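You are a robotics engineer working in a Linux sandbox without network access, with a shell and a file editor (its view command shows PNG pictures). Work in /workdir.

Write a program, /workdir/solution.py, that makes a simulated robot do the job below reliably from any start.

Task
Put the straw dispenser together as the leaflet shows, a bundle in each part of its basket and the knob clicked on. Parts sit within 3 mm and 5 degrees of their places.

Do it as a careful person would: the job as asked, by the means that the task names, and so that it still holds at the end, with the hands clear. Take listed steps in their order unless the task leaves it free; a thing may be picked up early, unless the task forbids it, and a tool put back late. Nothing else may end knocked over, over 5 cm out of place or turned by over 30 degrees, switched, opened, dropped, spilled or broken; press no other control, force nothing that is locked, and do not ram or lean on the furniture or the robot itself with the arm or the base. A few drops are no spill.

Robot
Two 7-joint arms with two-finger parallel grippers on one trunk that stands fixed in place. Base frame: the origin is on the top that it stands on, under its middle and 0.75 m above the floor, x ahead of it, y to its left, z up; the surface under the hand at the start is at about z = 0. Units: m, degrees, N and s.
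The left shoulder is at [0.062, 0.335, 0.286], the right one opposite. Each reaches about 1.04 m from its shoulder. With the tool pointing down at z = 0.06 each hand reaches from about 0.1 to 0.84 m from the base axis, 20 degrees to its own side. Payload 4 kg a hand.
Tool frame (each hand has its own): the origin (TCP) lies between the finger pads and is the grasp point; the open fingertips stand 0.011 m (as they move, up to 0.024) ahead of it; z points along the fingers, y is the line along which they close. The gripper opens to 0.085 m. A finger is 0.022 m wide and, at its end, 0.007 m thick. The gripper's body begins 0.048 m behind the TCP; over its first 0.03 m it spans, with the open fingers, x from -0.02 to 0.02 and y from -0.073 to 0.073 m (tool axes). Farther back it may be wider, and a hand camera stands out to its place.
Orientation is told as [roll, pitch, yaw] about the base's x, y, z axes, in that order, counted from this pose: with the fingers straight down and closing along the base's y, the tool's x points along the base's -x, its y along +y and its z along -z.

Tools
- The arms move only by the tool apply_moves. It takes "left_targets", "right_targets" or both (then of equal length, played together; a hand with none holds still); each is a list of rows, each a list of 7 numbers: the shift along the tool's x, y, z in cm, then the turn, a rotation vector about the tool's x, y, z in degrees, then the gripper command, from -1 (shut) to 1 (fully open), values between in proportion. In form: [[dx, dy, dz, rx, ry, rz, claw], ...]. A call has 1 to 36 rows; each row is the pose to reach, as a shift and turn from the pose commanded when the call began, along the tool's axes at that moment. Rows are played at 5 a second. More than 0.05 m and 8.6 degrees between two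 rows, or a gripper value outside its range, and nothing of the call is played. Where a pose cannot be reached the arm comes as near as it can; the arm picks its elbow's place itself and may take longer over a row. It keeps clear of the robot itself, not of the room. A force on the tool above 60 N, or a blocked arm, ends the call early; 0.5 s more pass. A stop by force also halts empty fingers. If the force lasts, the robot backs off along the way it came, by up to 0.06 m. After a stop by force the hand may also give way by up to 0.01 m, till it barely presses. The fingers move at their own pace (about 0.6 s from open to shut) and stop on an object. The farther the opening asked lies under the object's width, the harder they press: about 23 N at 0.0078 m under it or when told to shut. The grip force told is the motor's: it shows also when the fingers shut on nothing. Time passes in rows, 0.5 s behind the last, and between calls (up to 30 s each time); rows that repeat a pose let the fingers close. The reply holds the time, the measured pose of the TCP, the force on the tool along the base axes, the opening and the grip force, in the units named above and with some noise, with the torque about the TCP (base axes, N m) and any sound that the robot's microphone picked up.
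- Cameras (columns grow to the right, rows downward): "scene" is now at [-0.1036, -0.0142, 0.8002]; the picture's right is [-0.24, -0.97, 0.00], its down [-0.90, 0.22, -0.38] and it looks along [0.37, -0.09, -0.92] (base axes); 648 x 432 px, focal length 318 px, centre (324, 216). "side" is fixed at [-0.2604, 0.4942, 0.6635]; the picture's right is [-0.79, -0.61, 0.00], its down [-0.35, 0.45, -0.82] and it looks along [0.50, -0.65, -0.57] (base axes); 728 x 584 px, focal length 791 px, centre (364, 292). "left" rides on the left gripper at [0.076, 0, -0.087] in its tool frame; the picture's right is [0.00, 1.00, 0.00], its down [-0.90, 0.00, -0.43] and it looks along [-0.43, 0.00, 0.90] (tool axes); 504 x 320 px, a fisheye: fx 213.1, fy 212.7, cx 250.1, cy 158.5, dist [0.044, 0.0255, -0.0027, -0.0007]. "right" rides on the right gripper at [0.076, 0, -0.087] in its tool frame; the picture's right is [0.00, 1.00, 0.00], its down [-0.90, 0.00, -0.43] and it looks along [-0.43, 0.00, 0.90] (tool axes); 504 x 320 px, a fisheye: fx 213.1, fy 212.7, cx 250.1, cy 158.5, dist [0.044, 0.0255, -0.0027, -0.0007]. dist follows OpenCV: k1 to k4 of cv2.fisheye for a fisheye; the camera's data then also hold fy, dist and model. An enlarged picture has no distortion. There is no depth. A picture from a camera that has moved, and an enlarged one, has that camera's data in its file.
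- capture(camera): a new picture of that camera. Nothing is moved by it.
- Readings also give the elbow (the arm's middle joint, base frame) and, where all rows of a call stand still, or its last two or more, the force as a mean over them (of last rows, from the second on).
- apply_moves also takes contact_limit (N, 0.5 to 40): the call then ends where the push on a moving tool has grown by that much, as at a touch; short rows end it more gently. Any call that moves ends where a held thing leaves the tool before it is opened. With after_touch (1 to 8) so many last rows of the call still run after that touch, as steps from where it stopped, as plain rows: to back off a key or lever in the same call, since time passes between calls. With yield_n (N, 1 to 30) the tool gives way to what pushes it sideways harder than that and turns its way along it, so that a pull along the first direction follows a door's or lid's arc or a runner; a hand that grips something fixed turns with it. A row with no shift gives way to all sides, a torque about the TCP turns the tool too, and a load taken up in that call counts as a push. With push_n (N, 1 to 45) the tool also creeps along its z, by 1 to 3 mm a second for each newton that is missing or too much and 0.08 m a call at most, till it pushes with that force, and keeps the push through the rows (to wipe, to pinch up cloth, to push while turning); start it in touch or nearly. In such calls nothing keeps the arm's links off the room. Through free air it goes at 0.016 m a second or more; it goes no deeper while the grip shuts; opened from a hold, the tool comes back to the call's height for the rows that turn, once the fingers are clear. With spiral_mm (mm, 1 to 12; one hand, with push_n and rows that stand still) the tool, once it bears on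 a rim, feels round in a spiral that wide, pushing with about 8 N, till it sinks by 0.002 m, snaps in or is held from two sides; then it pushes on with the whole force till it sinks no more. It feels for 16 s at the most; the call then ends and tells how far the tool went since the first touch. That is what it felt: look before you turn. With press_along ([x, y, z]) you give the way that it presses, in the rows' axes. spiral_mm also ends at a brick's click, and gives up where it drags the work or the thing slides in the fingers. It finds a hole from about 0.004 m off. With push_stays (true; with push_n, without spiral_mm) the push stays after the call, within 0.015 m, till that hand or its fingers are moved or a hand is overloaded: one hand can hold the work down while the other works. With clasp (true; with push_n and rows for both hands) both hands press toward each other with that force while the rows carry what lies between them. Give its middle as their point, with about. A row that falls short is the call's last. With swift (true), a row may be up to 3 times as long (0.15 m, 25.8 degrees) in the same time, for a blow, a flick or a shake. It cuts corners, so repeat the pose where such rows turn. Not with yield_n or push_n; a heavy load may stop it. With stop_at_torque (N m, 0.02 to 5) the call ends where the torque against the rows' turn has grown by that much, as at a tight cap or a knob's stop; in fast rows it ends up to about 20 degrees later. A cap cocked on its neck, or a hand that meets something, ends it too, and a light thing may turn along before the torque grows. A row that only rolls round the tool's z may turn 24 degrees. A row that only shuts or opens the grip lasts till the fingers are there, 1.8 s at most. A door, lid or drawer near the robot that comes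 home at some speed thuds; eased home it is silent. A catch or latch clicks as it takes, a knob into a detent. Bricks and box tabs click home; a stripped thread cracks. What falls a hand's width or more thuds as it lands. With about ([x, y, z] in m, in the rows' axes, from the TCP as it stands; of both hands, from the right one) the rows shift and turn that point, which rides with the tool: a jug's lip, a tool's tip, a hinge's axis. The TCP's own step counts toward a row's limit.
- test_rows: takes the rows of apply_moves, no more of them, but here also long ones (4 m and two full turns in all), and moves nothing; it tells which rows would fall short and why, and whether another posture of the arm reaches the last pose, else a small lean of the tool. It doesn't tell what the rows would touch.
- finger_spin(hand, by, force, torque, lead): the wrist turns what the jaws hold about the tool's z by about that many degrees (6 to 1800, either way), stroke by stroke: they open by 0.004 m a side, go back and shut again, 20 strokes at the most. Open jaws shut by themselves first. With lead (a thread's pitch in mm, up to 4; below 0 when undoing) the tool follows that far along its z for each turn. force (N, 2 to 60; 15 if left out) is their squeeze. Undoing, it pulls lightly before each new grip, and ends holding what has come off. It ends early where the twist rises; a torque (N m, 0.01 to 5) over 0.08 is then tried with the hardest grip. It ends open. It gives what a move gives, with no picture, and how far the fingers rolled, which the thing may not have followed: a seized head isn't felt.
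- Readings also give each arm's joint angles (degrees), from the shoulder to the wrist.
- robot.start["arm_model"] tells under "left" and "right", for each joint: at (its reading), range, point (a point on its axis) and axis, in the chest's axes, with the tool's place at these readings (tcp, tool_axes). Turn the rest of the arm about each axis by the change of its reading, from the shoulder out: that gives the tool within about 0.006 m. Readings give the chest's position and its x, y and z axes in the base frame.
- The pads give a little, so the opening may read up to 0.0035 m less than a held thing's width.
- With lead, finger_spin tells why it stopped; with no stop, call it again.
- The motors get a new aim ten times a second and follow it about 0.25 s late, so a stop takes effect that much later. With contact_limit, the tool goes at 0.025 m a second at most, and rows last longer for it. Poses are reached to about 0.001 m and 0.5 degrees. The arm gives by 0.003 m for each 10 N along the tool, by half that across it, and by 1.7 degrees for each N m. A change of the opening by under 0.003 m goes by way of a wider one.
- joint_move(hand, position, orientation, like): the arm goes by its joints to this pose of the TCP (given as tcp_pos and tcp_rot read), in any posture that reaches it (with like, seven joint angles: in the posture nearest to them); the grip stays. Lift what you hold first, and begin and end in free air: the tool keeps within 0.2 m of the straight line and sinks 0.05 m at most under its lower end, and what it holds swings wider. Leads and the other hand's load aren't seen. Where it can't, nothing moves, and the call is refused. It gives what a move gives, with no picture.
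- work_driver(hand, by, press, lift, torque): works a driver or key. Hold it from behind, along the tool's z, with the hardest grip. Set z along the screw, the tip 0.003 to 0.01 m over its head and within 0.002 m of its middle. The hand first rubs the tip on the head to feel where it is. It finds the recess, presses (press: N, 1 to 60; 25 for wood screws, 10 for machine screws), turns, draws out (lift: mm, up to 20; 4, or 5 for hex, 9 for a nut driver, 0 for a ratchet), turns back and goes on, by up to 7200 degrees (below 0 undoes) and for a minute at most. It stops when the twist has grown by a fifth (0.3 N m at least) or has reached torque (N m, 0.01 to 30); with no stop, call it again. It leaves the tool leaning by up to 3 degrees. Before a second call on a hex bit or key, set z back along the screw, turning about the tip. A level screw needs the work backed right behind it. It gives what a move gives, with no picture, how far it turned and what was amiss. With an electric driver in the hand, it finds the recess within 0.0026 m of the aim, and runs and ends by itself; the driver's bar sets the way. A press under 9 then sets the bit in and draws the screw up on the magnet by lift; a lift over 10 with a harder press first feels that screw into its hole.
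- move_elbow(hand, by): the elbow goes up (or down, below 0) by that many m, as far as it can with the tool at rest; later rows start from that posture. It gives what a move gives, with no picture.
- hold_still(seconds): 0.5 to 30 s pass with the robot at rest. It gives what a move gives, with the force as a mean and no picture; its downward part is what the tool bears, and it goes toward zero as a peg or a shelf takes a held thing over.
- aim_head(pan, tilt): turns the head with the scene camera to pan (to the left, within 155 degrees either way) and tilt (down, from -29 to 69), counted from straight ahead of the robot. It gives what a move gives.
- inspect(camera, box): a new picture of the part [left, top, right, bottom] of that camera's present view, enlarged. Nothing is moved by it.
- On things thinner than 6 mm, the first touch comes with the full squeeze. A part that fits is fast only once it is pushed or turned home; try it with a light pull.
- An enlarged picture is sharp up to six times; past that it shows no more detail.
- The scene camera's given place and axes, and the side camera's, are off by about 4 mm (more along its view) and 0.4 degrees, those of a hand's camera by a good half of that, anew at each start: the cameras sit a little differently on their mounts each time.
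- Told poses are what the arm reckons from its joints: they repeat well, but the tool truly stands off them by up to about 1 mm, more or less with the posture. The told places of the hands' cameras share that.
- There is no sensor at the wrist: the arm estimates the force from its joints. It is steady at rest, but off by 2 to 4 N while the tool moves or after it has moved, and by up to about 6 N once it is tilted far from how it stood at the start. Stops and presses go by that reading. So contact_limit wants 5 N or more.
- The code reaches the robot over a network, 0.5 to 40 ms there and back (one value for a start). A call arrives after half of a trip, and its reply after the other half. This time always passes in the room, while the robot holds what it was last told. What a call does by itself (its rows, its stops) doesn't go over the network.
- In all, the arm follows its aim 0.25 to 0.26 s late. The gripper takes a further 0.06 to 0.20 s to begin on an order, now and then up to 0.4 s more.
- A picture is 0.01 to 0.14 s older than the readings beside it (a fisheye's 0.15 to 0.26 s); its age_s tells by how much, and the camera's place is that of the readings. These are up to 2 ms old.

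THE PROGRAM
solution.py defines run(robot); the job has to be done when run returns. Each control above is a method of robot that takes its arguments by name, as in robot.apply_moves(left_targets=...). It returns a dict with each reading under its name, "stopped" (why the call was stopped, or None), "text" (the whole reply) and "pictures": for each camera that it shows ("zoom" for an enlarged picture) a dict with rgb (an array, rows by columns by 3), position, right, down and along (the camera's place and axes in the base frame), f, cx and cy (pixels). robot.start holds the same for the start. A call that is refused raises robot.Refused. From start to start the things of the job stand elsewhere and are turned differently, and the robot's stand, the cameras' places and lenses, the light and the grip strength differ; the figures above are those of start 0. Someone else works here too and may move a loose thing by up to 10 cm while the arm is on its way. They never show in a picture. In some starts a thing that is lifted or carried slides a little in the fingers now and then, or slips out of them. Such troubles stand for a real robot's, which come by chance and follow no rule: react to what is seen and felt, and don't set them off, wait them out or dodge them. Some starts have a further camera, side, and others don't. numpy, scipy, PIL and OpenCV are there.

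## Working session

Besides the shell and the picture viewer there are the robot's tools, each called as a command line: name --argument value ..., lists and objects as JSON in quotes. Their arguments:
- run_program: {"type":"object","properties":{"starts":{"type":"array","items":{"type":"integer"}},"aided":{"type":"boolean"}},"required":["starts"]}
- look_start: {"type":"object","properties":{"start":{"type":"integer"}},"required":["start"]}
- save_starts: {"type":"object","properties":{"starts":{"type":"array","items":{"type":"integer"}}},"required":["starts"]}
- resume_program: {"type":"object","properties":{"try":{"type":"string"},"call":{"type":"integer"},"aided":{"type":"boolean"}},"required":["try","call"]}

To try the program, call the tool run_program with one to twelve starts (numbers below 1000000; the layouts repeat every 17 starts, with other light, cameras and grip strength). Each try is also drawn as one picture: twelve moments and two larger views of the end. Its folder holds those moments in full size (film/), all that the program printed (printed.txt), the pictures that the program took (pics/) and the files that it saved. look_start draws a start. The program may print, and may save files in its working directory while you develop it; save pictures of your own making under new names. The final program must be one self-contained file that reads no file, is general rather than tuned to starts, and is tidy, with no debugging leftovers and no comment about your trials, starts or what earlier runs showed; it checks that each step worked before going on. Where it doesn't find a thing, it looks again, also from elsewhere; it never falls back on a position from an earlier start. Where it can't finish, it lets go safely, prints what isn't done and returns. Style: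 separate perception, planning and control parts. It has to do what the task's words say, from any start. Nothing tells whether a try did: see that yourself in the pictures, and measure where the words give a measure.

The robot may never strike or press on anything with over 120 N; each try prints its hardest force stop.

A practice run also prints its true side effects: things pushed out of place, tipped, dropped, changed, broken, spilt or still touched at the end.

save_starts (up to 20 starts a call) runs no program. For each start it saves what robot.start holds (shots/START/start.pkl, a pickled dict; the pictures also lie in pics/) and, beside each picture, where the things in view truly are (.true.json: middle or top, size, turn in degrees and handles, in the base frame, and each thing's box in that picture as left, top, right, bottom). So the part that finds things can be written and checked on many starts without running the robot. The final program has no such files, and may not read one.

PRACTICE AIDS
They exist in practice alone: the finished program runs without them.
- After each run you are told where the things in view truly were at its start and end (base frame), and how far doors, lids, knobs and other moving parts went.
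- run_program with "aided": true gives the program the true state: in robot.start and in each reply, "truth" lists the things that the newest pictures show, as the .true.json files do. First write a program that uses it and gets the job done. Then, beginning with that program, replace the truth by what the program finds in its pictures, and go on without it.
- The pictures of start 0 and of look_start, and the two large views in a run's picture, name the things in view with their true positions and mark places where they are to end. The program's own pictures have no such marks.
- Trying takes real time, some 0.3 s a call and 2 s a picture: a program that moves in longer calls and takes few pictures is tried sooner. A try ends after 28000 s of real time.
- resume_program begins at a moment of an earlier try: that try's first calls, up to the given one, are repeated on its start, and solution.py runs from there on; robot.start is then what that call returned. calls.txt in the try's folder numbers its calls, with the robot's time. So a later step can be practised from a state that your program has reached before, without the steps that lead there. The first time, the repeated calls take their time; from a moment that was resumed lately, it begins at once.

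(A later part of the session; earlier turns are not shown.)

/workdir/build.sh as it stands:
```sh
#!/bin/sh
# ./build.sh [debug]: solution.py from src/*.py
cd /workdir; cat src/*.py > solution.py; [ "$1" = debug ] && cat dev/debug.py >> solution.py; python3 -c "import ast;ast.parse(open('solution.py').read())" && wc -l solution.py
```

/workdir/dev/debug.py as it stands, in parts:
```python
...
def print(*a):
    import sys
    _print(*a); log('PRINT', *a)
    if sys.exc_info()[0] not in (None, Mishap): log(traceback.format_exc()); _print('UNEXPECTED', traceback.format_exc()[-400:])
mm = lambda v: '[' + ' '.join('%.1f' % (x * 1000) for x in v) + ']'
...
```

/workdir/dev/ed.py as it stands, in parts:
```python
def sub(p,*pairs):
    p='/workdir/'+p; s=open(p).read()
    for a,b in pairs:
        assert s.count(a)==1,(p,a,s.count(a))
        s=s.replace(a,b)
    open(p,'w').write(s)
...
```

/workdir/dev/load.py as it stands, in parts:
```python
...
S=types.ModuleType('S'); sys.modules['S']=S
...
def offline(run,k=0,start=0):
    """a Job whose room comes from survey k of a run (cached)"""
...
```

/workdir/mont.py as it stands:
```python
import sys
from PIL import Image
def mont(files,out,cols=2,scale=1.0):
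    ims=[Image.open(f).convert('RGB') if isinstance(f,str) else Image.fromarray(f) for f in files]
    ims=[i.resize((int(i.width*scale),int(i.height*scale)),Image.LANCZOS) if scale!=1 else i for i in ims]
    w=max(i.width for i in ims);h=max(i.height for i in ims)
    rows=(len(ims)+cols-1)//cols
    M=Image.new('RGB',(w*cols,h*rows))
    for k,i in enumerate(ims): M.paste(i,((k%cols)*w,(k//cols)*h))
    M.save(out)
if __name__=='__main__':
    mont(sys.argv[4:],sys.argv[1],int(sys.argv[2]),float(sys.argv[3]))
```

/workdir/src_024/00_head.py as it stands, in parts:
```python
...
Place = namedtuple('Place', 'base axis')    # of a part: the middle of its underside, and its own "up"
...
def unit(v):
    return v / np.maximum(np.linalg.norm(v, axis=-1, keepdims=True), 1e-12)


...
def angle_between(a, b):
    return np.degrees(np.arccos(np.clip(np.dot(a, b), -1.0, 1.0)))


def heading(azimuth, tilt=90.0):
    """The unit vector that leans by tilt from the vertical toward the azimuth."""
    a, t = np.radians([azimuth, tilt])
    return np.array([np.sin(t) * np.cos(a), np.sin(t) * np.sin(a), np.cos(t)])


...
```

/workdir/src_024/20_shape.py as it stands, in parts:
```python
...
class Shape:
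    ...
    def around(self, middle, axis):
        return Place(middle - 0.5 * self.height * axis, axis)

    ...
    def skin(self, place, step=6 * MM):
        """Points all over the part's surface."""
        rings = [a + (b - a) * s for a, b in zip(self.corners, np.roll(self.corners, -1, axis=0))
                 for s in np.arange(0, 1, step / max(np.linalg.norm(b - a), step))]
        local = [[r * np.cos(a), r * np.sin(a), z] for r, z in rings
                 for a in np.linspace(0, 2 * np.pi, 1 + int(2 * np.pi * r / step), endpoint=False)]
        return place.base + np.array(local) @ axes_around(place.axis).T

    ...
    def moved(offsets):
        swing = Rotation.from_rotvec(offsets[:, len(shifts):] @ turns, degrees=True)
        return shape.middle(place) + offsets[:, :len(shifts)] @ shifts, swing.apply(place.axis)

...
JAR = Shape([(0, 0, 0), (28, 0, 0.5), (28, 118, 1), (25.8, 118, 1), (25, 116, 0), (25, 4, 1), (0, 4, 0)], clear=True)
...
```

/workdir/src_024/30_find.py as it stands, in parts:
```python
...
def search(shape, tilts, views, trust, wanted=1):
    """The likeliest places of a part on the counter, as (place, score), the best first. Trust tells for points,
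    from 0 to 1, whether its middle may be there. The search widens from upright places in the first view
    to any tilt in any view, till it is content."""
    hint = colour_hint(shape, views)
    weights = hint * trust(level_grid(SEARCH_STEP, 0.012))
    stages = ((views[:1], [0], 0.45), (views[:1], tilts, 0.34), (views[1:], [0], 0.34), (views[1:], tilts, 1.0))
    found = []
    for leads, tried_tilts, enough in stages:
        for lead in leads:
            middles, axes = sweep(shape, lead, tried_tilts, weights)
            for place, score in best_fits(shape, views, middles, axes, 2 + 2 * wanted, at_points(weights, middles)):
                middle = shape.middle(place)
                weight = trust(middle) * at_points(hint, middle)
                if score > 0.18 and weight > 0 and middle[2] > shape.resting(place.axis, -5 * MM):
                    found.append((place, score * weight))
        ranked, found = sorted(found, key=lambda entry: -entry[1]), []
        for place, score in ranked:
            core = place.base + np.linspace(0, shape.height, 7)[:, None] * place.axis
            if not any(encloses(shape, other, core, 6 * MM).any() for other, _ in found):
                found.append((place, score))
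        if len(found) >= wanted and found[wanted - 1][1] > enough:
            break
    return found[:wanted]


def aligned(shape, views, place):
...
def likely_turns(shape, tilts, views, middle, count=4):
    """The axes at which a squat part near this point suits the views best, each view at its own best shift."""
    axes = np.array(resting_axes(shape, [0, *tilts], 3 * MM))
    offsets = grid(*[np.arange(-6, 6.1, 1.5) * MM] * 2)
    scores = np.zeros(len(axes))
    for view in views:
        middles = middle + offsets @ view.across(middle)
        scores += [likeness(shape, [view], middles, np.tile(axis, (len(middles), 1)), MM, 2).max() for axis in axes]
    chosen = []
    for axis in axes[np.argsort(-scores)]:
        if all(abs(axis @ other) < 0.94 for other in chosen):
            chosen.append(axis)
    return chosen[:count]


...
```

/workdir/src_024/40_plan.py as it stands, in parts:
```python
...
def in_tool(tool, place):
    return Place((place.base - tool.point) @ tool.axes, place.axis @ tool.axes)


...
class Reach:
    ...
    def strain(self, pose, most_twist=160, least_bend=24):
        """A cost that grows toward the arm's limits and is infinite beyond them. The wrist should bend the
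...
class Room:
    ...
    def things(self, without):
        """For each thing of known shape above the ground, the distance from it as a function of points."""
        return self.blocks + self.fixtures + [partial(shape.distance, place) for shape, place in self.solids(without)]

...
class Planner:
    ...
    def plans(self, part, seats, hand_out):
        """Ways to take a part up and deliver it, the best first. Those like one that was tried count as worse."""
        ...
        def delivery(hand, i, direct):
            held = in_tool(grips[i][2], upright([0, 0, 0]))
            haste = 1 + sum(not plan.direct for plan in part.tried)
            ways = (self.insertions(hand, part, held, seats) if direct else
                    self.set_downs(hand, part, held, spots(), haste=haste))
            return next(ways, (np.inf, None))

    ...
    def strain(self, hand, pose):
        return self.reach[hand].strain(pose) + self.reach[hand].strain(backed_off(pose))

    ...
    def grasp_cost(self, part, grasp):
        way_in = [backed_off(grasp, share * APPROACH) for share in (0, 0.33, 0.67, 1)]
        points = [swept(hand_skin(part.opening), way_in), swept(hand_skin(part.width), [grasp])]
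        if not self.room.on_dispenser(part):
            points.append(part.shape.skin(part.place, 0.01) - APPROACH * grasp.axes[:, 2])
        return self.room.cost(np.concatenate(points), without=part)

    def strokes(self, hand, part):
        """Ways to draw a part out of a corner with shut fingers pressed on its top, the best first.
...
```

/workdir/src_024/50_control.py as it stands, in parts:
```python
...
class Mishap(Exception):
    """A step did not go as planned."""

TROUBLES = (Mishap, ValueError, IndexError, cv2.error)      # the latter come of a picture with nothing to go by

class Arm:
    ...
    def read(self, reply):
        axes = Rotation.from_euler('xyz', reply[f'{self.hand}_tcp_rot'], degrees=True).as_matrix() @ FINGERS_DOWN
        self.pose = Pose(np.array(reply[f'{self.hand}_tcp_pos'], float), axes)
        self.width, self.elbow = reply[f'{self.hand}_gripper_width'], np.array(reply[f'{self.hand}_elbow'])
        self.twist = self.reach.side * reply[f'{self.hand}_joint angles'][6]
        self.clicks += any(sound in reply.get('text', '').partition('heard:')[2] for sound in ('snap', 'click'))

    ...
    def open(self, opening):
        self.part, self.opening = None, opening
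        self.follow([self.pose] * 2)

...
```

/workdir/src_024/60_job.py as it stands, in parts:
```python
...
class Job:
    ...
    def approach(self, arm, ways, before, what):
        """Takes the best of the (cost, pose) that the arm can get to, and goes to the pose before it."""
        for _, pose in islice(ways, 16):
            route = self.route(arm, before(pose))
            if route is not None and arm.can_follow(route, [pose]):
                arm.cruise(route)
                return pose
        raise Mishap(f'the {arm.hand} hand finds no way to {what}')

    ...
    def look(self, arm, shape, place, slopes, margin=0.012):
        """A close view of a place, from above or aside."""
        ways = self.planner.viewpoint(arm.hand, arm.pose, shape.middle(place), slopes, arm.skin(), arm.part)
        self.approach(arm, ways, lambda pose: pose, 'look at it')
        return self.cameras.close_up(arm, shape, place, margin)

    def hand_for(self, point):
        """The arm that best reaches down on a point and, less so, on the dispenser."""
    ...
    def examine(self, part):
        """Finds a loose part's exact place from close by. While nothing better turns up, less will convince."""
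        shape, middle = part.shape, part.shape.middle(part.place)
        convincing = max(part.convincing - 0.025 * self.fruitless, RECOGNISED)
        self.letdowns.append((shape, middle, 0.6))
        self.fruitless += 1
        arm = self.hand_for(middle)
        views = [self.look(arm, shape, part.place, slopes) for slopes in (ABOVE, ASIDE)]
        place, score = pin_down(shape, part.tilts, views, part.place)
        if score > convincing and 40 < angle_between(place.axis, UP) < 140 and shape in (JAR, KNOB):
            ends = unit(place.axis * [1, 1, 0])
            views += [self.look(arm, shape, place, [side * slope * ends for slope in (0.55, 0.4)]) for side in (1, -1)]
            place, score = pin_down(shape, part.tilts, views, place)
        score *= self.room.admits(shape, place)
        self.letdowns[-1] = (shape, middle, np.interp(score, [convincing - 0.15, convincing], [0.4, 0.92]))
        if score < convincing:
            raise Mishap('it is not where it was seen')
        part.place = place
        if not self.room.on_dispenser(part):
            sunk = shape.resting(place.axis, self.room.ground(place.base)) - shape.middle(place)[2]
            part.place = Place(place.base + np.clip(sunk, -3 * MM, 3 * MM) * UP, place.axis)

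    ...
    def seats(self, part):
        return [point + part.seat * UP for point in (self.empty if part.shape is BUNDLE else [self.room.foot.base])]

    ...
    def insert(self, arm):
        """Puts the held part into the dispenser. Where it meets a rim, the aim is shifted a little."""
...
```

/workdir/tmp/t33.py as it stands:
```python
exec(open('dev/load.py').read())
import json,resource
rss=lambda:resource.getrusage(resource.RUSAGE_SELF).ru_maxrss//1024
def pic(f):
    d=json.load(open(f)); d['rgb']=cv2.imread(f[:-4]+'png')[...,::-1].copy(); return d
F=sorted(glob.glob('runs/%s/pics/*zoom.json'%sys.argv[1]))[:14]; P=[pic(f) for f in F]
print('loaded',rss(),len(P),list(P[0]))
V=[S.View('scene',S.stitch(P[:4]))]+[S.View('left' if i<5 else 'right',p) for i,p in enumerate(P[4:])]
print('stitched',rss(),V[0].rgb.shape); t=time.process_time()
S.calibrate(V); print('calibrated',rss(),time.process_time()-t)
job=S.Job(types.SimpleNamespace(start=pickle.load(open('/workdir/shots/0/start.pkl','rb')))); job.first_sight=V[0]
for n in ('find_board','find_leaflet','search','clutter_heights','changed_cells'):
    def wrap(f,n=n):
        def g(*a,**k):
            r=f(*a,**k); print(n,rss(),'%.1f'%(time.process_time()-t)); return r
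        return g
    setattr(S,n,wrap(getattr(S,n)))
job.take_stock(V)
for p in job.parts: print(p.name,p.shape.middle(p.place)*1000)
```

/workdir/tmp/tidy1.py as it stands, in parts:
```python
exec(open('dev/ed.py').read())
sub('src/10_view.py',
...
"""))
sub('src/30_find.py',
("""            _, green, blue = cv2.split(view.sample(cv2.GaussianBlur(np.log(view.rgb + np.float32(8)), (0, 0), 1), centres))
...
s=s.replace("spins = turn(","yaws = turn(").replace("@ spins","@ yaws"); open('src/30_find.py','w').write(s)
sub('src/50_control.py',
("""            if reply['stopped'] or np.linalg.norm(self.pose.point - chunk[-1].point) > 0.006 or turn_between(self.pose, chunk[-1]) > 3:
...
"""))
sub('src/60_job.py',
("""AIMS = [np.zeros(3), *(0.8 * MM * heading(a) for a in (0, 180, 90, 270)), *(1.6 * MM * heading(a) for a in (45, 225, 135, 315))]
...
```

```bash
cd /workdir && cat > tmp/e.py <<'E'
exec(open('dev/ed.py').read())
sub('src/50_control.py',
('''TROUBLES = (''','''class NoWay(Mishap):
    """The arm cannot get to where it is wanted. It has not moved."""


TROUBLES = ('''))
sub('src/60_job.py',
("raise Mishap(f'the {arm.hand} hand finds no way to {what}')","raise NoWay(f'the {arm.hand} hand finds no way to {what}')"),
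('''            ends = unit(place.axis * [1, 1, 0])
            views += [self.look(arm, shape, place, [side * slope * ends for slope in (0.55, 0.4)]) for side in (1, -1)]
''','''            for end in (unit(place.axis * [1, 1, 0]), -unit(place.axis * [1, 1, 0])):     # to see which is the open one
                with suppress(NoWay):
                    views.append(self.look(arm, shape, place, [0.55 * end, 0.4 * end]))
'''))
sub('src/30_find.py',
('''            break
    return found[:wanted]
''','''            break
    for view in views:
        view.edge_fields.clear()    # they take much memory
    return found[:wanted]
'''))
sub('dev/debug.py',("if sys.exc_info()[0] not in (None, Mishap):","if sys.exc_info()[0] not in (None, Mishap, NoWay):"))
E
python3 tmp/e.py && ./build.sh && python3 tmp/t33.py 024_start1708 | head -12; cat tmp/t22.py | head -40
```

```text
1998 solution.py
loaded 115 14 ['position', 'right', 'down', 'along', 'f', 'cx', 'cy', 'age_s', 'rgb']
stitched 166 (838, 1263, 3)
calibrated 254 6.6243868909999994
changed_cells 254 6.7
find_board 286 7.5
find_leaflet 301 8.0
search 301 8.6
search 301 23.0
search 301 24.0
search 301 26.6
search 301 27.5
search 301 28.7
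import sys; sys.path.insert(0,'/workdir/dev')
from load import *
job=offline('020_start9',0,9); foot=job.room.foot.base
for p in job.parts[:4]: p.seated=True
job.move_dispenser(foot); P=job.planner
part=job.parts[4]; part.place=S.Place(np.array([0.4242,0.0862,0.0078]),S.unit(np.array([0.0647,-0.9979,0.0])))
def cycle(part):
    for i in range(5):
        t=time.time(); pl=next(P.plans(part,job.seats(part),'left'),None); print(' plan',pl and (pl.hand,pl.direct,'%.2f'%P.grasp_cost(part,pl.grasp),'tilt %.0f'%S.angle_between(pl.grasp.axes[:,2],-S.UP)),'%.0fs'%(time.time()-t))
        if pl: break
        c,s=min([next(P.strokes(h,part),(99,None)) for h in S.HANDS],key=lambda e:e[0])
        if s is None: print('  no stroke'); break
        print('  stroke %.2f'%c,s.point*1000,s.shift*1000); ax=part.place.axis
        sh=s.shift/2 if ax[2]<0.5 else s.shift
        part.place=S.Place(part.place.base+sh,ax)
cycle(part)
print('by board'); part.place=S.Place(np.array([0.2165,0.2,0.008]),np.array([0,-1.,0])); cycle(part)
print('by block'); part.place=S.Place(np.array([0.3295,0.26,0.016]),np.array([0,-1.,0])); cycle(part)
print('by foot'); part.place=S.Place(np.array([0.26,-0.0615,0.008]),np.array([1.,0,0])); cycle(part)
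part.place=None; lid=job.parts[5]
print('lid on edge'); ax=S.heading(169); lid.place=S.Place(np.array([0.2,-0.02,0.028])-0.011*ax,ax); cycle(lid)
print('lid at leaflet'); lid.place=S.upright([0.41,-0.02,0]); cycle(lid)
k=job.parts[6]; print('knob in corner'); ax=S.heading(90); k.place=S.Place(np.array([0.4235,0.1,0.012]),ax); cycle(k)
```

```bash
cd /workdir && python3 tmp/t33.py 024_start1708 | sed -n 13p; cat > tmp/t35.py <<'E'
import sys; sys.path.insert(0,'/workdir/dev')
from load import *
job=offline('022_start45',0,11); P=job.planner; part=job.parts[0]; R=np.random.default_rng(int(sys.argv[1]))
def cycle(part):
    s=''
    for i in range(6):
        pl=next(P.plans(part,job.seats(part),'left'),None)
        if pl: return s+' plan %s tilt %.0f cost %.1f strain %.1f lean %.0f'%(pl.hand,S.angle_between(pl.grasp.axes[:,2],-S.UP),P.grasp_cost(part,pl.grasp),P.strain(pl.hand,pl.grasp),S.angle_between(pl.delivery.axes@S.in_tool(pl.grasp,pl.place).axis,S.UP))
        c,st=min([next(P.strokes(h,part),(99,None)) for h in S.HANDS],key=lambda e:e[0])
        if st is None: return s+' STUCK'
        s+=' drag'; part.place=S.Place(part.place.base+st.shift*0.6,part.place.axis)
    return s+' ...'
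cases=[(0.066,0.21,90),(0.066,0.21,-90)] if sys.argv[1]=='0' else []
t0=time.time()
while time.time()-t0<480:
    x,y,a=cases.pop() if cases else (R.uniform(-0.06,0.2),R.uniform(-0.33,0.33),R.uniform(0,360))
    part.place=S.JAR.around(np.array([x,y,0.028]),S.heading(a)); pts=S.JAR.skin(part.place,0.01)
    if min(t(pts).min() for t in job.room.things(part))<0 or job.room.floors[1](pts).min()<0: continue
    arm=job.hand_for.__func__; 
    print('%.2f %.2f %3.0f'%(x,y,a),cycle(part),flush=True)
E
(python3 tmp/t35.py 0 > tmp/o1 2>&1 & python3 tmp/t35.py 1 > tmp/o2 2>&1; wait); head -2 tmp/o1; cat tmp/o1 tmp/o2 | wc -l; cat tmp/o1 tmp/o2 | grep "STUCK\|drag" | sort -k2 -n | head -50
```

```text
clutter_heights 318 33.8
0.07 0.21 -90  plan left tilt 30 cost 0.0 strain 0.1 lean 0
0.07 0.21  90  plan left tilt 30 cost 0.0 strain 0.1 lean 90
106
```

```bash
cd /workdir; ./build.sh debug; rm -rf runs/01[2-9]*/pics runs/02[0-2]*/pics
```

```text
2100 solution.py
```

run_program --starts '[1711,1703,1707,1708,1728,1733,1723,1717]' --aided true

```text
start 1711: the program ran to its end; ended at 938 s after 571 calls; force stops 0; side effects: none; picture: runs/025_start1711/film.png
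truly, at the start (base frame, m): dispenser foot middle [0.207, -0.29, 0.011], turned -174.0 degrees; clear straw jar middle [0.075, 0.108, 0.059], turned 114.0 degrees; lift basket middle [0.099, -0.157, 0.076], turned 83.0 degrees; straw bundle middle [0.308, 0.165, 0.059], turned -90.0 degrees; straw bundle middle [0.308, 0.113, 0.059], turned -90.0 degrees; straw bundle middle [0.308, 0.061, 0.059], turned -90.0 degrees; domed lid middle [0.328, -0.129, 0.011], turned -57.0 degrees; lift knob middle [0.246, 0.057, 0.02], turned -23.0 degrees; spray bottle middle [0.54, -0.76, 0.135], turned 110.0 degrees; straw dispenser leaflet middle [0.5, -0.1, 0.133], turned -90.0 degrees; sponge middle [0.51, -0.61, 0.016]; standing paper napkin middle [0.299, -0.44, 0.09], its own corners [[0.298, -0.408, 0.04], [0.303, -0.472, 0.04], [0.305, -0.482, 0.138], [0.292, -0.398, 0.138]], 8% lying open; pepper shaker middle [0.53, -0.47, 0.044], turned -90.0 degrees; open paper napkin middle [0.29, -0.68, 0.001], its own corners [[0.193, -0.568, 0.0], [0.178, -0.777, 0.0], [0.387, -0.792, 0.0], [0.402, -0.583, 0.0]], 100% lying open; full napkin box middle [0.3, -0.44, 0.035], turned -82.0 degrees; boxed napkin stack middle [0.3, -0.44, 0.022]
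truly, at the end (base frame, m): dispenser foot middle [0.207, -0.29, 0.011], turned -174.0 degrees; clear straw jar middle [0.208, -0.29, 0.067], turned 158.0 degrees; lift basket middle [0.209, -0.29, 0.088], turned 90.0 degrees; straw bundle middle [0.201, -0.279, 0.066], turned -158.0 degrees; straw bundle middle [0.221, -0.29, 0.066], turned 145.0 degrees; straw bundle middle [0.204, -0.3, 0.066], turned -101.0 degrees; domed lid middle [0.209, -0.29, 0.131], turned -41.0 degrees; lift knob middle [0.209, -0.29, 0.164], turned -38.0 degrees; standing paper napkin middle [0.299, -0.44, 0.09], its own corners [[0.298, -0.408, 0.04], [0.303, -0.472, 0.04], [0.305, -0.482, 0.138], [0.292, -0.398, 0.138]], 8% lying open; full napkin box middle [0.3, -0.44, 0.035], turned -82.0 degrees; napkin wrapper middle [0.238, 0.538, 0.019]; napkin stack middle [0.235, 0.546, 0.017]; boxed napkin stack middle [0.3, -0.44, 0.022]; spray bottle trigger middle [0.553, -0.794, 0.225], turned to -0.0 degrees (shut 0.0, open 20.0); open paper napkin middle [0.29, -0.68, 0.001], its own corners [[0.193, -0.568, 0.0], [0.178, -0.777, 0.0], [0.387, -0.792, 0.0], [0.402, -0.583, 0.0]], 100% lying open; full napkin box base middle [0.3, -0.44, 0.007], turned -82.0 degrees
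truly, parts that move: spray bottle trigger turns from 0 (shut) to 20 (open) degrees: -0 at the start, -0 to -0 on the way, -0 at the end
basket: the basket slipped out of the fingers.
bundle 1: the bundle 1 slipped out of the fingers.
bundle 1: it does not sit in its place.
The dispenser is together.

start 1703: the program ran to its end; ended at 803 s after 495 calls; force stops 0; side effects: none; picture: runs/025_start1703/film.png
truly, at the start (base frame, m): dispenser foot middle [0.36, -0.186, 0.011], turned 122.0 degrees; clear straw jar middle [0.285, 0.369, 0.059], turned 18.0 degrees; lift basket middle [0.159, 0.271, 0.076], turned 97.0 degrees; straw bundle middle [0.378, 0.261, 0.059], turned -90.0 degrees; straw bundle middle [0.378, 0.209, 0.059], turned -90.0 degrees; straw bundle middle [0.377, 0.157, 0.059], turned -90.0 degrees; domed lid middle [0.089, 0.051, 0.011], turned -93.0 degrees; lift knob middle [0.435, 0.052, 0.012], turned 98.0 degrees; standing paper napkin middle [0.349, -0.34, 0.09], its own corners [[0.348, -0.308, 0.04], [0.353, -0.372, 0.04], [0.355, -0.382, 0.138], [0.342, -0.298, 0.138]], 8% lying open; straw dispenser leaflet middle [0.555, 0.021, 0.133], turned -90.0 degrees; salt shaker middle [0.57, -0.3, 0.044], turned -90.0 degrees; full napkin box middle [0.35, -0.34, 0.035], turned -82.0 degrees; boxed napkin stack middle [0.35, -0.34, 0.022]; straw board middle [0.329, 0.161, 0.02], turned -90.0 degrees; full napkin box base middle [0.35, -0.34, 0.007], turned -82.0 degrees; pepper shaker middle [0.58, -0.37, 0.044], turned -90.0 degrees
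truly, at the end (base frame, m): dispenser foot middle [0.36, -0.186, 0.011], turned 122.0 degrees; clear straw jar middle [0.361, -0.186, 0.067], turned -125.0 degrees; lift basket middle [0.362, -0.187, 0.088], turned 36.0 degrees; straw bundle middle [0.367, -0.174, 0.066], turned -107.0 degrees; straw bundle middle [0.369, -0.197, 0.066], turned -120.0 degrees; straw bundle middle [0.349, -0.191, 0.066], turned -169.0 degrees; domed lid middle [0.361, -0.187, 0.131], turned -156.0 degrees; lift knob middle [0.362, -0.187, 0.164], turned 17.0 degrees; standing paper napkin middle [0.349, -0.34, 0.09], its own corners [[0.348, -0.308, 0.04], [0.353, -0.372, 0.04], [0.355, -0.382, 0.138], [0.342, -0.298, 0.138]], 8% lying open; napkin wrapper middle [0.288, 0.638, 0.019]; open paper napkin middle [0.34, -0.58, 0.001], its own corners [[0.243, -0.468, 0.0], [0.228, -0.677, 0.0], [0.437, -0.692, 0.0], [0.452, -0.483, 0.0]], 100% lying open; spray bottle trigger middle [0.603, -0.694, 0.225], turned to -0.0 degrees (shut 0.0, open 20.0); napkin stack middle [0.285, 0.646, 0.017]; full napkin box middle [0.35, -0.34, 0.035], turned -82.0 degrees
truly, parts that move: spray bottle trigger turns from 0 (shut) to 20 (open) degrees: -0 at the start, -0 to -0 on the way, -0 at the end
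jar: the jar slipped out of the fingers.
The dispenser is together.

start 1707: the program ran to its end; ended at 615 s after 399 calls; force stops 0; side effects: none; picture: runs/025_start1707/film.png
truly, at the start (base frame, m): dispenser foot middle [0.29, -0.215, 0.011], turned -160.0 degrees; clear straw jar middle [0.301, 0.287, 0.063], turned -7.0 degrees; lift basket middle [0.291, -0.093, 0.076], turned 0.0 degrees; straw bundle middle [0.307, 0.22, 0.059], turned -95.0 degrees; straw bundle middle [0.302, 0.169, 0.059], turned -95.0 degrees; straw bundle middle [0.298, 0.117, 0.059], turned -95.0 degrees; domed lid middle [0.214, 0.196, 0.019], turned 7.0 degrees; lift knob middle [0.365, 0.197, 0.012], turned 90.0 degrees; salt shaker middle [0.52, -0.35, 0.044], turned -90.0 degrees; standing paper napkin middle [0.299, -0.39, 0.09], its own corners [[0.298, -0.358, 0.04], [0.303, -0.422, 0.04], [0.305, -0.432, 0.138], [0.292, -0.348, 0.138]], 8% lying open; pepper shaker middle [0.53, -0.42, 0.044], turned -90.0 degrees; straw dispenser leaflet middle [0.502, -0.024, 0.133], turned -90.0 degrees; full napkin box middle [0.3, -0.39, 0.035], turned -82.0 degrees; boxed napkin stack middle [0.3, -0.39, 0.022]; full napkin box base middle [0.3, -0.39, 0.007], turned -82.0 degrees; straw board middle [0.25, 0.125, 0.02], turned -95.0 degrees
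truly, at the end (base frame, m): dispenser foot middle [0.29, -0.215, 0.011], turned -160.0 degrees; clear straw jar middle [0.29, -0.216, 0.067], turned -93.0 degrees; lift basket middle [0.291, -0.215, 0.088], turned 0.0 degrees; straw bundle middle [0.303, -0.209, 0.066], turned -106.0 degrees; straw bundle middle [0.292, -0.229, 0.066], turned 22.0 degrees; straw bundle middle [0.279, -0.209, 0.066], turned -157.0 degrees; domed lid middle [0.291, -0.216, 0.131], turned -38.0 degrees; lift knob middle [0.291, -0.215, 0.164], turned 60.0 degrees; standing paper napkin middle [0.299, -0.39, 0.09], its own corners [[0.298, -0.358, 0.04], [0.303, -0.422, 0.04], [0.305, -0.432, 0.138], [0.292, -0.348, 0.138]], 8% lying open; spray bottle trigger middle [0.553, -0.744, 0.225], turned to -0.0 degrees (shut 0.0, open 20.0); napkin wrapper middle [0.238, 0.588, 0.019]; napkin stack middle [0.235, 0.596, 0.017]; open paper napkin middle [0.29, -0.63, 0.001], its own corners [[0.193, -0.518, 0.0], [0.178, -0.727, 0.0], [0.387, -0.742, 0.0], [0.402, -0.533, 0.0]], 100% lying open; full napkin box middle [0.3, -0.39, 0.035], turned -82.0 degrees; boxed napkin stack middle [0.3, -0.39, 0.022]; spray bottle middle [0.54, -0.71, 0.135], turned 110.0 degrees
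truly, parts that move: spray bottle trigger turns from 0 (shut) to 20 (open) degrees: -0 at the start, -0 to -0 on the way, -0 at the end
lid: the fingers closed to 0 mm, which is not its width.
The dispenser is together.

start 1708: the program ran to its end; ended at 529 s after 348 calls; force stops 0; side effects: none; picture: runs/025_start1708/film.png
truly, at the start (base frame, m): dispenser foot middle [0.268, -0.188, 0.011], turned -93.0 degrees; clear straw jar middle [0.267, -0.07, 0.059], turned -155.0 degrees; lift basket middle [0.134, 0.1, 0.076], turned 56.0 degrees; straw bundle middle [0.358, 0.265, 0.059], turned -90.0 degrees; straw bundle middle [0.358, 0.213, 0.059], turned -90.0 degrees; straw bundle middle [0.358, 0.161, 0.059], turned -90.0 degrees; domed lid middle [0.237, 0.266, 0.019], turned 155.0 degrees; lift knob middle [0.185, -0.096, 0.012], turned -133.0 degrees; straw dispenser leaflet middle [0.534, -0.005, 0.133], turned -86.0 degrees; napkin box base middle [0.465, 0.384, 0.007], turned -83.0 degrees; napkin box middle [0.624, 0.378, 0.03], turned -90.0 degrees; straw board middle [0.31, 0.165, 0.02], turned -90.0 degrees; standing paper napkin middle [0.349, -0.34, 0.09], its own corners [[0.348, -0.308, 0.04], [0.353, -0.372, 0.04], [0.355, -0.382, 0.138], [0.342, -0.298, 0.138]], 8% lying open; salt shaker middle [0.57, -0.3, 0.044], turned -90.0 degrees; full napkin box middle [0.35, -0.34, 0.035], turned -82.0 degrees; boxed napkin stack middle [0.35, -0.34, 0.022]
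truly, at the end (base frame, m): dispenser foot middle [0.268, -0.188, 0.011], turned -93.0 degrees; clear straw jar middle [0.269, -0.188, 0.067], turned -155.0 degrees; lift basket middle [0.269, -0.188, 0.088], turned 11.0 degrees; straw bundle middle [0.272, -0.201, 0.066], turned -75.0 degrees; straw bundle middle [0.256, -0.183, 0.066], turned -90.0 degrees; straw bundle middle [0.279, -0.18, 0.066], turned -120.0 degrees; domed lid middle [0.27, -0.188, 0.131], turned 124.0 degrees; lift knob middle [0.269, -0.188, 0.164], turned -118.0 degrees; standing paper napkin middle [0.349, -0.34, 0.09], its own corners [[0.348, -0.308, 0.04], [0.353, -0.372, 0.04], [0.355, -0.382, 0.138], [0.342, -0.298, 0.138]], 8% lying open; napkin wrapper middle [0.288, 0.638, 0.019]; open paper napkin middle [0.34, -0.58, 0.001], its own corners [[0.243, -0.468, 0.0], [0.228, -0.677, 0.0], [0.437, -0.692, 0.0], [0.452, -0.483, 0.0]], 100% lying open; napkin stack middle [0.285, 0.646, 0.017]; spray bottle trigger middle [0.603, -0.694, 0.225], turned to -0.0 degrees (shut 0.0, open 20.0); full napkin box middle [0.35, -0.34, 0.035], turned -82.0 degrees
truly, parts that move: spray bottle trigger turns from 0 (shut) to 20 (open) degrees: -0 at the start, -0 to -0 on the way, -0 at the end
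The dispenser is together.

start 1728: the program ran to its end; ended at 860 s after 525 calls; force stops 0; side effects: none; picture: runs/025_start1728/film.png
truly, at the start (base frame, m): dispenser foot middle [0.207, -0.29, 0.011], turned -174.0 degrees; clear straw jar middle [0.075, 0.108, 0.059], turned 114.0 degrees; lift basket middle [0.099, -0.157, 0.076], turned 83.0 degrees; straw bundle middle [0.308, 0.165, 0.059], turned -90.0 degrees; straw bundle middle [0.308, 0.113, 0.059], turned -90.0 degrees; straw bundle middle [0.308, 0.061, 0.059], turned -90.0 degrees; domed lid middle [0.328, -0.129, 0.011], turned -57.0 degrees; lift knob middle [0.246, 0.057, 0.02], turned -23.0 degrees; straw dispenser leaflet middle [0.5, -0.1, 0.133], turned -90.0 degrees; pepper shaker middle [0.53, -0.47, 0.044], turned -90.0 degrees; salt shaker middle [0.52, -0.4, 0.044], turned -90.0 degrees; standing paper napkin middle [0.299, -0.44, 0.09], its own corners [[0.298, -0.408, 0.04], [0.303, -0.472, 0.04], [0.305, -0.482, 0.138], [0.292, -0.398, 0.138]], 8% lying open; sponge middle [0.51, -0.61, 0.016]; full napkin box middle [0.3, -0.44, 0.035], turned -82.0 degrees; spray bottle middle [0.54, -0.76, 0.135], turned 110.0 degrees; boxed napkin stack middle [0.3, -0.44, 0.022]
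truly, at the end (base frame, m): dispenser foot middle [0.207, -0.29, 0.011], turned -174.0 degrees; clear straw jar middle [0.207, -0.291, 0.067], turned 163.0 degrees; lift basket middle [0.208, -0.29, 0.088], turned 119.0 degrees; straw bundle middle [0.197, -0.281, 0.066], turned -3.0 degrees; straw bundle middle [0.218, -0.283, 0.066], turned -128.0 degrees; straw bundle middle [0.207, -0.303, 0.066], turned 163.0 degrees; domed lid middle [0.207, -0.291, 0.131], turned -41.0 degrees; lift knob middle [0.208, -0.29, 0.164], turned -24.0 degrees; standing paper napkin middle [0.299, -0.44, 0.09], its own corners [[0.298, -0.408, 0.04], [0.303, -0.472, 0.04], [0.305, -0.482, 0.138], [0.292, -0.398, 0.138]], 8% lying open; full napkin box middle [0.3, -0.44, 0.035], turned -82.0 degrees; napkin wrapper middle [0.238, 0.538, 0.019]; napkin stack middle [0.235, 0.546, 0.017]; boxed napkin stack middle [0.3, -0.44, 0.022]; spray bottle trigger middle [0.553, -0.794, 0.225], turned to -0.0 degrees (shut 0.0, open 20.0); open paper napkin middle [0.29, -0.68, 0.001], its own corners [[0.193, -0.568, 0.0], [0.178, -0.777, 0.0], [0.387, -0.792, 0.0], [0.402, -0.583, 0.0]], 100% lying open; full napkin box base middle [0.3, -0.44, 0.007], turned -82.0 degrees
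truly, parts that move: spray bottle trigger turns from 0 (shut) to 20 (open) degrees: -0 at the start, -0 to -0 on the way, -0 at the end
bundle 3: the basket is not to be seen in the jar.
The dispenser is together.

start 1733: the program ran to its end; ended at 600 s after 399 calls; force stops 0; side effects: none; picture: runs/025_start1733/film.png
truly, at the start (base frame, m): dispenser foot middle [0.235, -0.086, 0.011], turned 36.0 degrees; clear straw jar middle [0.111, 0.036, 0.059], turned 8.0 degrees; lift basket middle [0.128, 0.219, 0.076], turned -63.0 degrees; straw bundle middle [0.358, 0.265, 0.059], turned -90.0 degrees; straw bundle middle [0.358, 0.213, 0.059], turned -90.0 degrees; straw bundle middle [0.358, 0.161, 0.059], turned -90.0 degrees; domed lid middle [0.389, -0.075, 0.011], turned -34.0 degrees; lift knob middle [0.193, 0.293, 0.012], turned 134.0 degrees; napkin box middle [0.59, 0.343, 0.03], turned -103.0 degrees; napkin box base middle [0.437, 0.385, 0.007], turned -97.0 degrees; straw dispenser leaflet middle [0.551, -0.01, 0.133], turned -89.0 degrees; standing paper napkin middle [0.349, -0.34, 0.09], its own corners [[0.348, -0.308, 0.04], [0.353, -0.372, 0.04], [0.355, -0.382, 0.138], [0.342, -0.298, 0.138]], 8% lying open; straw board middle [0.31, 0.165, 0.02], turned -90.0 degrees; salt shaker middle [0.57, -0.3, 0.044], turned -90.0 degrees; full napkin box middle [0.35, -0.34, 0.035], turned -82.0 degrees; boxed napkin stack middle [0.35, -0.34, 0.022]
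truly, at the end (base frame, m): dispenser foot middle [0.235, -0.086, 0.011], turned 36.0 degrees; clear straw jar middle [0.234, -0.086, 0.067], turned -21.0 degrees; lift basket middle [0.234, -0.086, 0.088], turned -75.0 degrees; straw bundle middle [0.239, -0.073, 0.066], turned -106.0 degrees; straw bundle middle [0.242, -0.095, 0.066], turned -120.0 degrees; straw bundle middle [0.221, -0.091, 0.066], turned -117.0 degrees; domed lid middle [0.234, -0.086, 0.131], turned -48.0 degrees; lift knob middle [0.234, -0.086, 0.164], turned 105.0 degrees; standing paper napkin middle [0.349, -0.34, 0.09], its own corners [[0.348, -0.308, 0.04], [0.353, -0.372, 0.04], [0.355, -0.382, 0.138], [0.342, -0.298, 0.138]], 8% lying open; napkin wrapper middle [0.288, 0.638, 0.019]; open paper napkin middle [0.34, -0.58, 0.001], its own corners [[0.243, -0.468, 0.0], [0.228, -0.677, 0.0], [0.437, -0.692, 0.0], [0.452, -0.483, 0.0]], 100% lying open; spray bottle trigger middle [0.602, -0.695, 0.225], turned to -0.0 degrees (shut 0.0, open 20.0); napkin stack middle [0.285, 0.646, 0.017]; napkin box base middle [0.437, 0.385, 0.007], turned -97.0 degrees; full napkin box middle [0.35, -0.34, 0.035], turned -82.0 degrees
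truly, parts that move: spray bottle trigger turns from 0 (shut) to 20 (open) degrees: -0 at the start, -0 to -0 on the way, -0 at the end
basket: the basket slipped out of the fingers.
The dispenser is together.

start 1723: the program ran to its end; ended at 525 s after 348 calls; force stops 0; side effects: none; picture: runs/025_start1723/film.png
truly, at the start (base frame, m): dispenser foot middle [0.183, -0.117, 0.011], turned 5.0 degrees; clear straw jar middle [0.195, 0.025, 0.067], turned 178.0 degrees; lift basket middle [-0.001, -0.101, 0.076], turned 90.0 degrees; straw bundle middle [0.222, 0.202, 0.059], turned -90.0 degrees; straw bundle middle [0.222, 0.15, 0.059], turned -90.0 degrees; straw bundle middle [0.222, 0.098, 0.059], turned -90.0 degrees; domed lid middle [0.025, 0.147, 0.011], turned 140.0 degrees; lift knob middle [0.133, 0.235, 0.02], turned -106.0 degrees; straw dispenser leaflet middle [0.386, -0.069, 0.133], turned -89.0 degrees; salt shaker middle [0.42, -0.35, 0.044], turned -90.0 degrees; pepper shaker middle [0.43, -0.42, 0.044], turned -90.0 degrees; napkin box middle [0.476, 0.311, 0.03], turned -108.0 degrees; napkin box base middle [0.327, 0.365, 0.007], turned -101.0 degrees; straw board middle [0.174, 0.102, 0.02], turned -90.0 degrees; standing paper napkin middle [0.199, -0.39, 0.09], its own corners [[0.198, -0.358, 0.04], [0.203, -0.422, 0.04], [0.205, -0.432, 0.138], [0.192, -0.348, 0.138]], 8% lying open; full napkin box middle [0.2, -0.39, 0.035], turned -82.0 degrees
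truly, at the end (base frame, m): dispenser foot middle [0.183, -0.117, 0.011], turned 5.0 degrees; clear straw jar middle [0.184, -0.117, 0.067], turned 162.0 degrees; lift basket middle [0.184, -0.117, 0.088], turned 89.0 degrees; straw bundle middle [0.179, -0.107, 0.066], turned 46.0 degrees; straw bundle middle [0.196, -0.118, 0.066], turned -138.0 degrees; straw bundle middle [0.177, -0.129, 0.066], turned -105.0 degrees; domed lid middle [0.183, -0.117, 0.131], turned 110.0 degrees; lift knob middle [0.184, -0.117, 0.164], turned -136.0 degrees; spray bottle trigger middle [0.453, -0.744, 0.225], turned to -0.0 degrees (shut 0.0, open 20.0); standing paper napkin middle [0.199, -0.39, 0.09], its own corners [[0.198, -0.358, 0.04], [0.203, -0.422, 0.04], [0.205, -0.432, 0.138], [0.192, -0.348, 0.138]], 8% lying open; spray bottle middle [0.44, -0.71, 0.135], turned 110.0 degrees; open paper napkin middle [0.19, -0.63, 0.001], its own corners [[0.093, -0.518, 0.0], [0.078, -0.727, 0.0], [0.287, -0.742, 0.0], [0.302, -0.533, 0.0]], 100% lying open; full napkin box middle [0.2, -0.39, 0.035], turned -82.0 degrees; napkin wrapper middle [0.138, 0.588, 0.019]; napkin box base middle [0.327, 0.365, 0.007], turned -101.0 degrees; sponge middle [0.41, -0.56, 0.016]
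truly, parts that move: spray bottle trigger turns from 0 (shut) to 20 (open) degrees: -0 at the start, -0 to -0 on the way, -0 at the end
The dispenser is together.

start 1717: the program ran to its end; ended at 936 s after 557 calls; force stops 0; side effects: none; picture: runs/025_start1717/film.png
truly, at the start (base frame, m): dispenser foot middle [0.325, -0.219, 0.011], turned -103.0 degrees; clear straw jar middle [0.389, -0.147, 0.028], turned -176.0 degrees; lift basket middle [0.149, 0.186, 0.076], turned 108.0 degrees; straw bundle middle [0.358, 0.165, 0.059], turned -90.0 degrees; straw bundle middle [0.358, 0.113, 0.059], turned -90.0 degrees; straw bundle middle [0.358, 0.061, 0.059], turned -90.0 degrees; domed lid middle [0.121, -0.032, 0.011], turned 64.0 degrees; lift knob middle [0.252, 0.029, 0.02], turned -2.0 degrees; straw dispenser leaflet middle [0.52, -0.108, 0.133], turned -87.0 degrees; straw board middle [0.31, 0.065, 0.02], turned -90.0 degrees; napkin box base middle [0.492, 0.262, 0.007], turned -90.0 degrees; standing paper napkin middle [0.349, -0.44, 0.09], its own corners [[0.348, -0.408, 0.04], [0.353, -0.472, 0.04], [0.355, -0.482, 0.138], [0.342, -0.398, 0.138]], 8% lying open; napkin box middle [0.649, 0.237, 0.03], turned -97.0 degrees; full napkin box middle [0.35, -0.44, 0.035], turned -82.0 degrees; salt shaker middle [0.57, -0.4, 0.044], turned -90.0 degrees; boxed napkin stack middle [0.35, -0.44, 0.022]
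truly, at the end (base frame, m): dispenser foot middle [0.325, -0.219, 0.011], turned -103.0 degrees; clear straw jar middle [0.325, -0.219, 0.067], turned -104.0 degrees; lift basket middle [0.325, -0.219, 0.088], turned 47.0 degrees; straw bundle middle [0.328, -0.206, 0.066], turned -90.0 degrees; straw bundle middle [0.312, -0.223, 0.066], turned -119.0 degrees; straw bundle middle [0.334, -0.227, 0.066], turned -117.0 degrees; domed lid middle [0.325, -0.22, 0.131], turned 77.0 degrees; lift knob middle [0.325, -0.219, 0.164], turned -47.0 degrees; standing paper napkin middle [0.349, -0.44, 0.09], its own corners [[0.348, -0.408, 0.04], [0.353, -0.472, 0.04], [0.355, -0.482, 0.138], [0.342, -0.398, 0.138]], 8% lying open; napkin wrapper middle [0.288, 0.538, 0.019]; napkin stack middle [0.285, 0.546, 0.017]; full napkin box middle [0.35, -0.44, 0.035], turned -82.0 degrees; boxed napkin stack middle [0.35, -0.44, 0.022]; open paper napkin middle [0.34, -0.68, 0.001], its own corners [[0.243, -0.568, 0.0], [0.228, -0.777, 0.0], [0.437, -0.792, 0.0], [0.452, -0.583, 0.0]], 100% lying open; full napkin box base middle [0.35, -0.44, 0.007], turned -82.0 degrees; spray bottle trigger middle [0.602, -0.795, 0.225], turned to -0.0 degrees (shut 0.0, open 20.0)
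truly, parts that move: spray bottle trigger turns from 0 (shut) to 20 (open) degrees: -0 at the start, -0 to -0 on the way, -0 at the end
jar: the hand met something on its way.
bundle 3: the bundle 3 slipped out of the fingers.
The dispenser is together.
```

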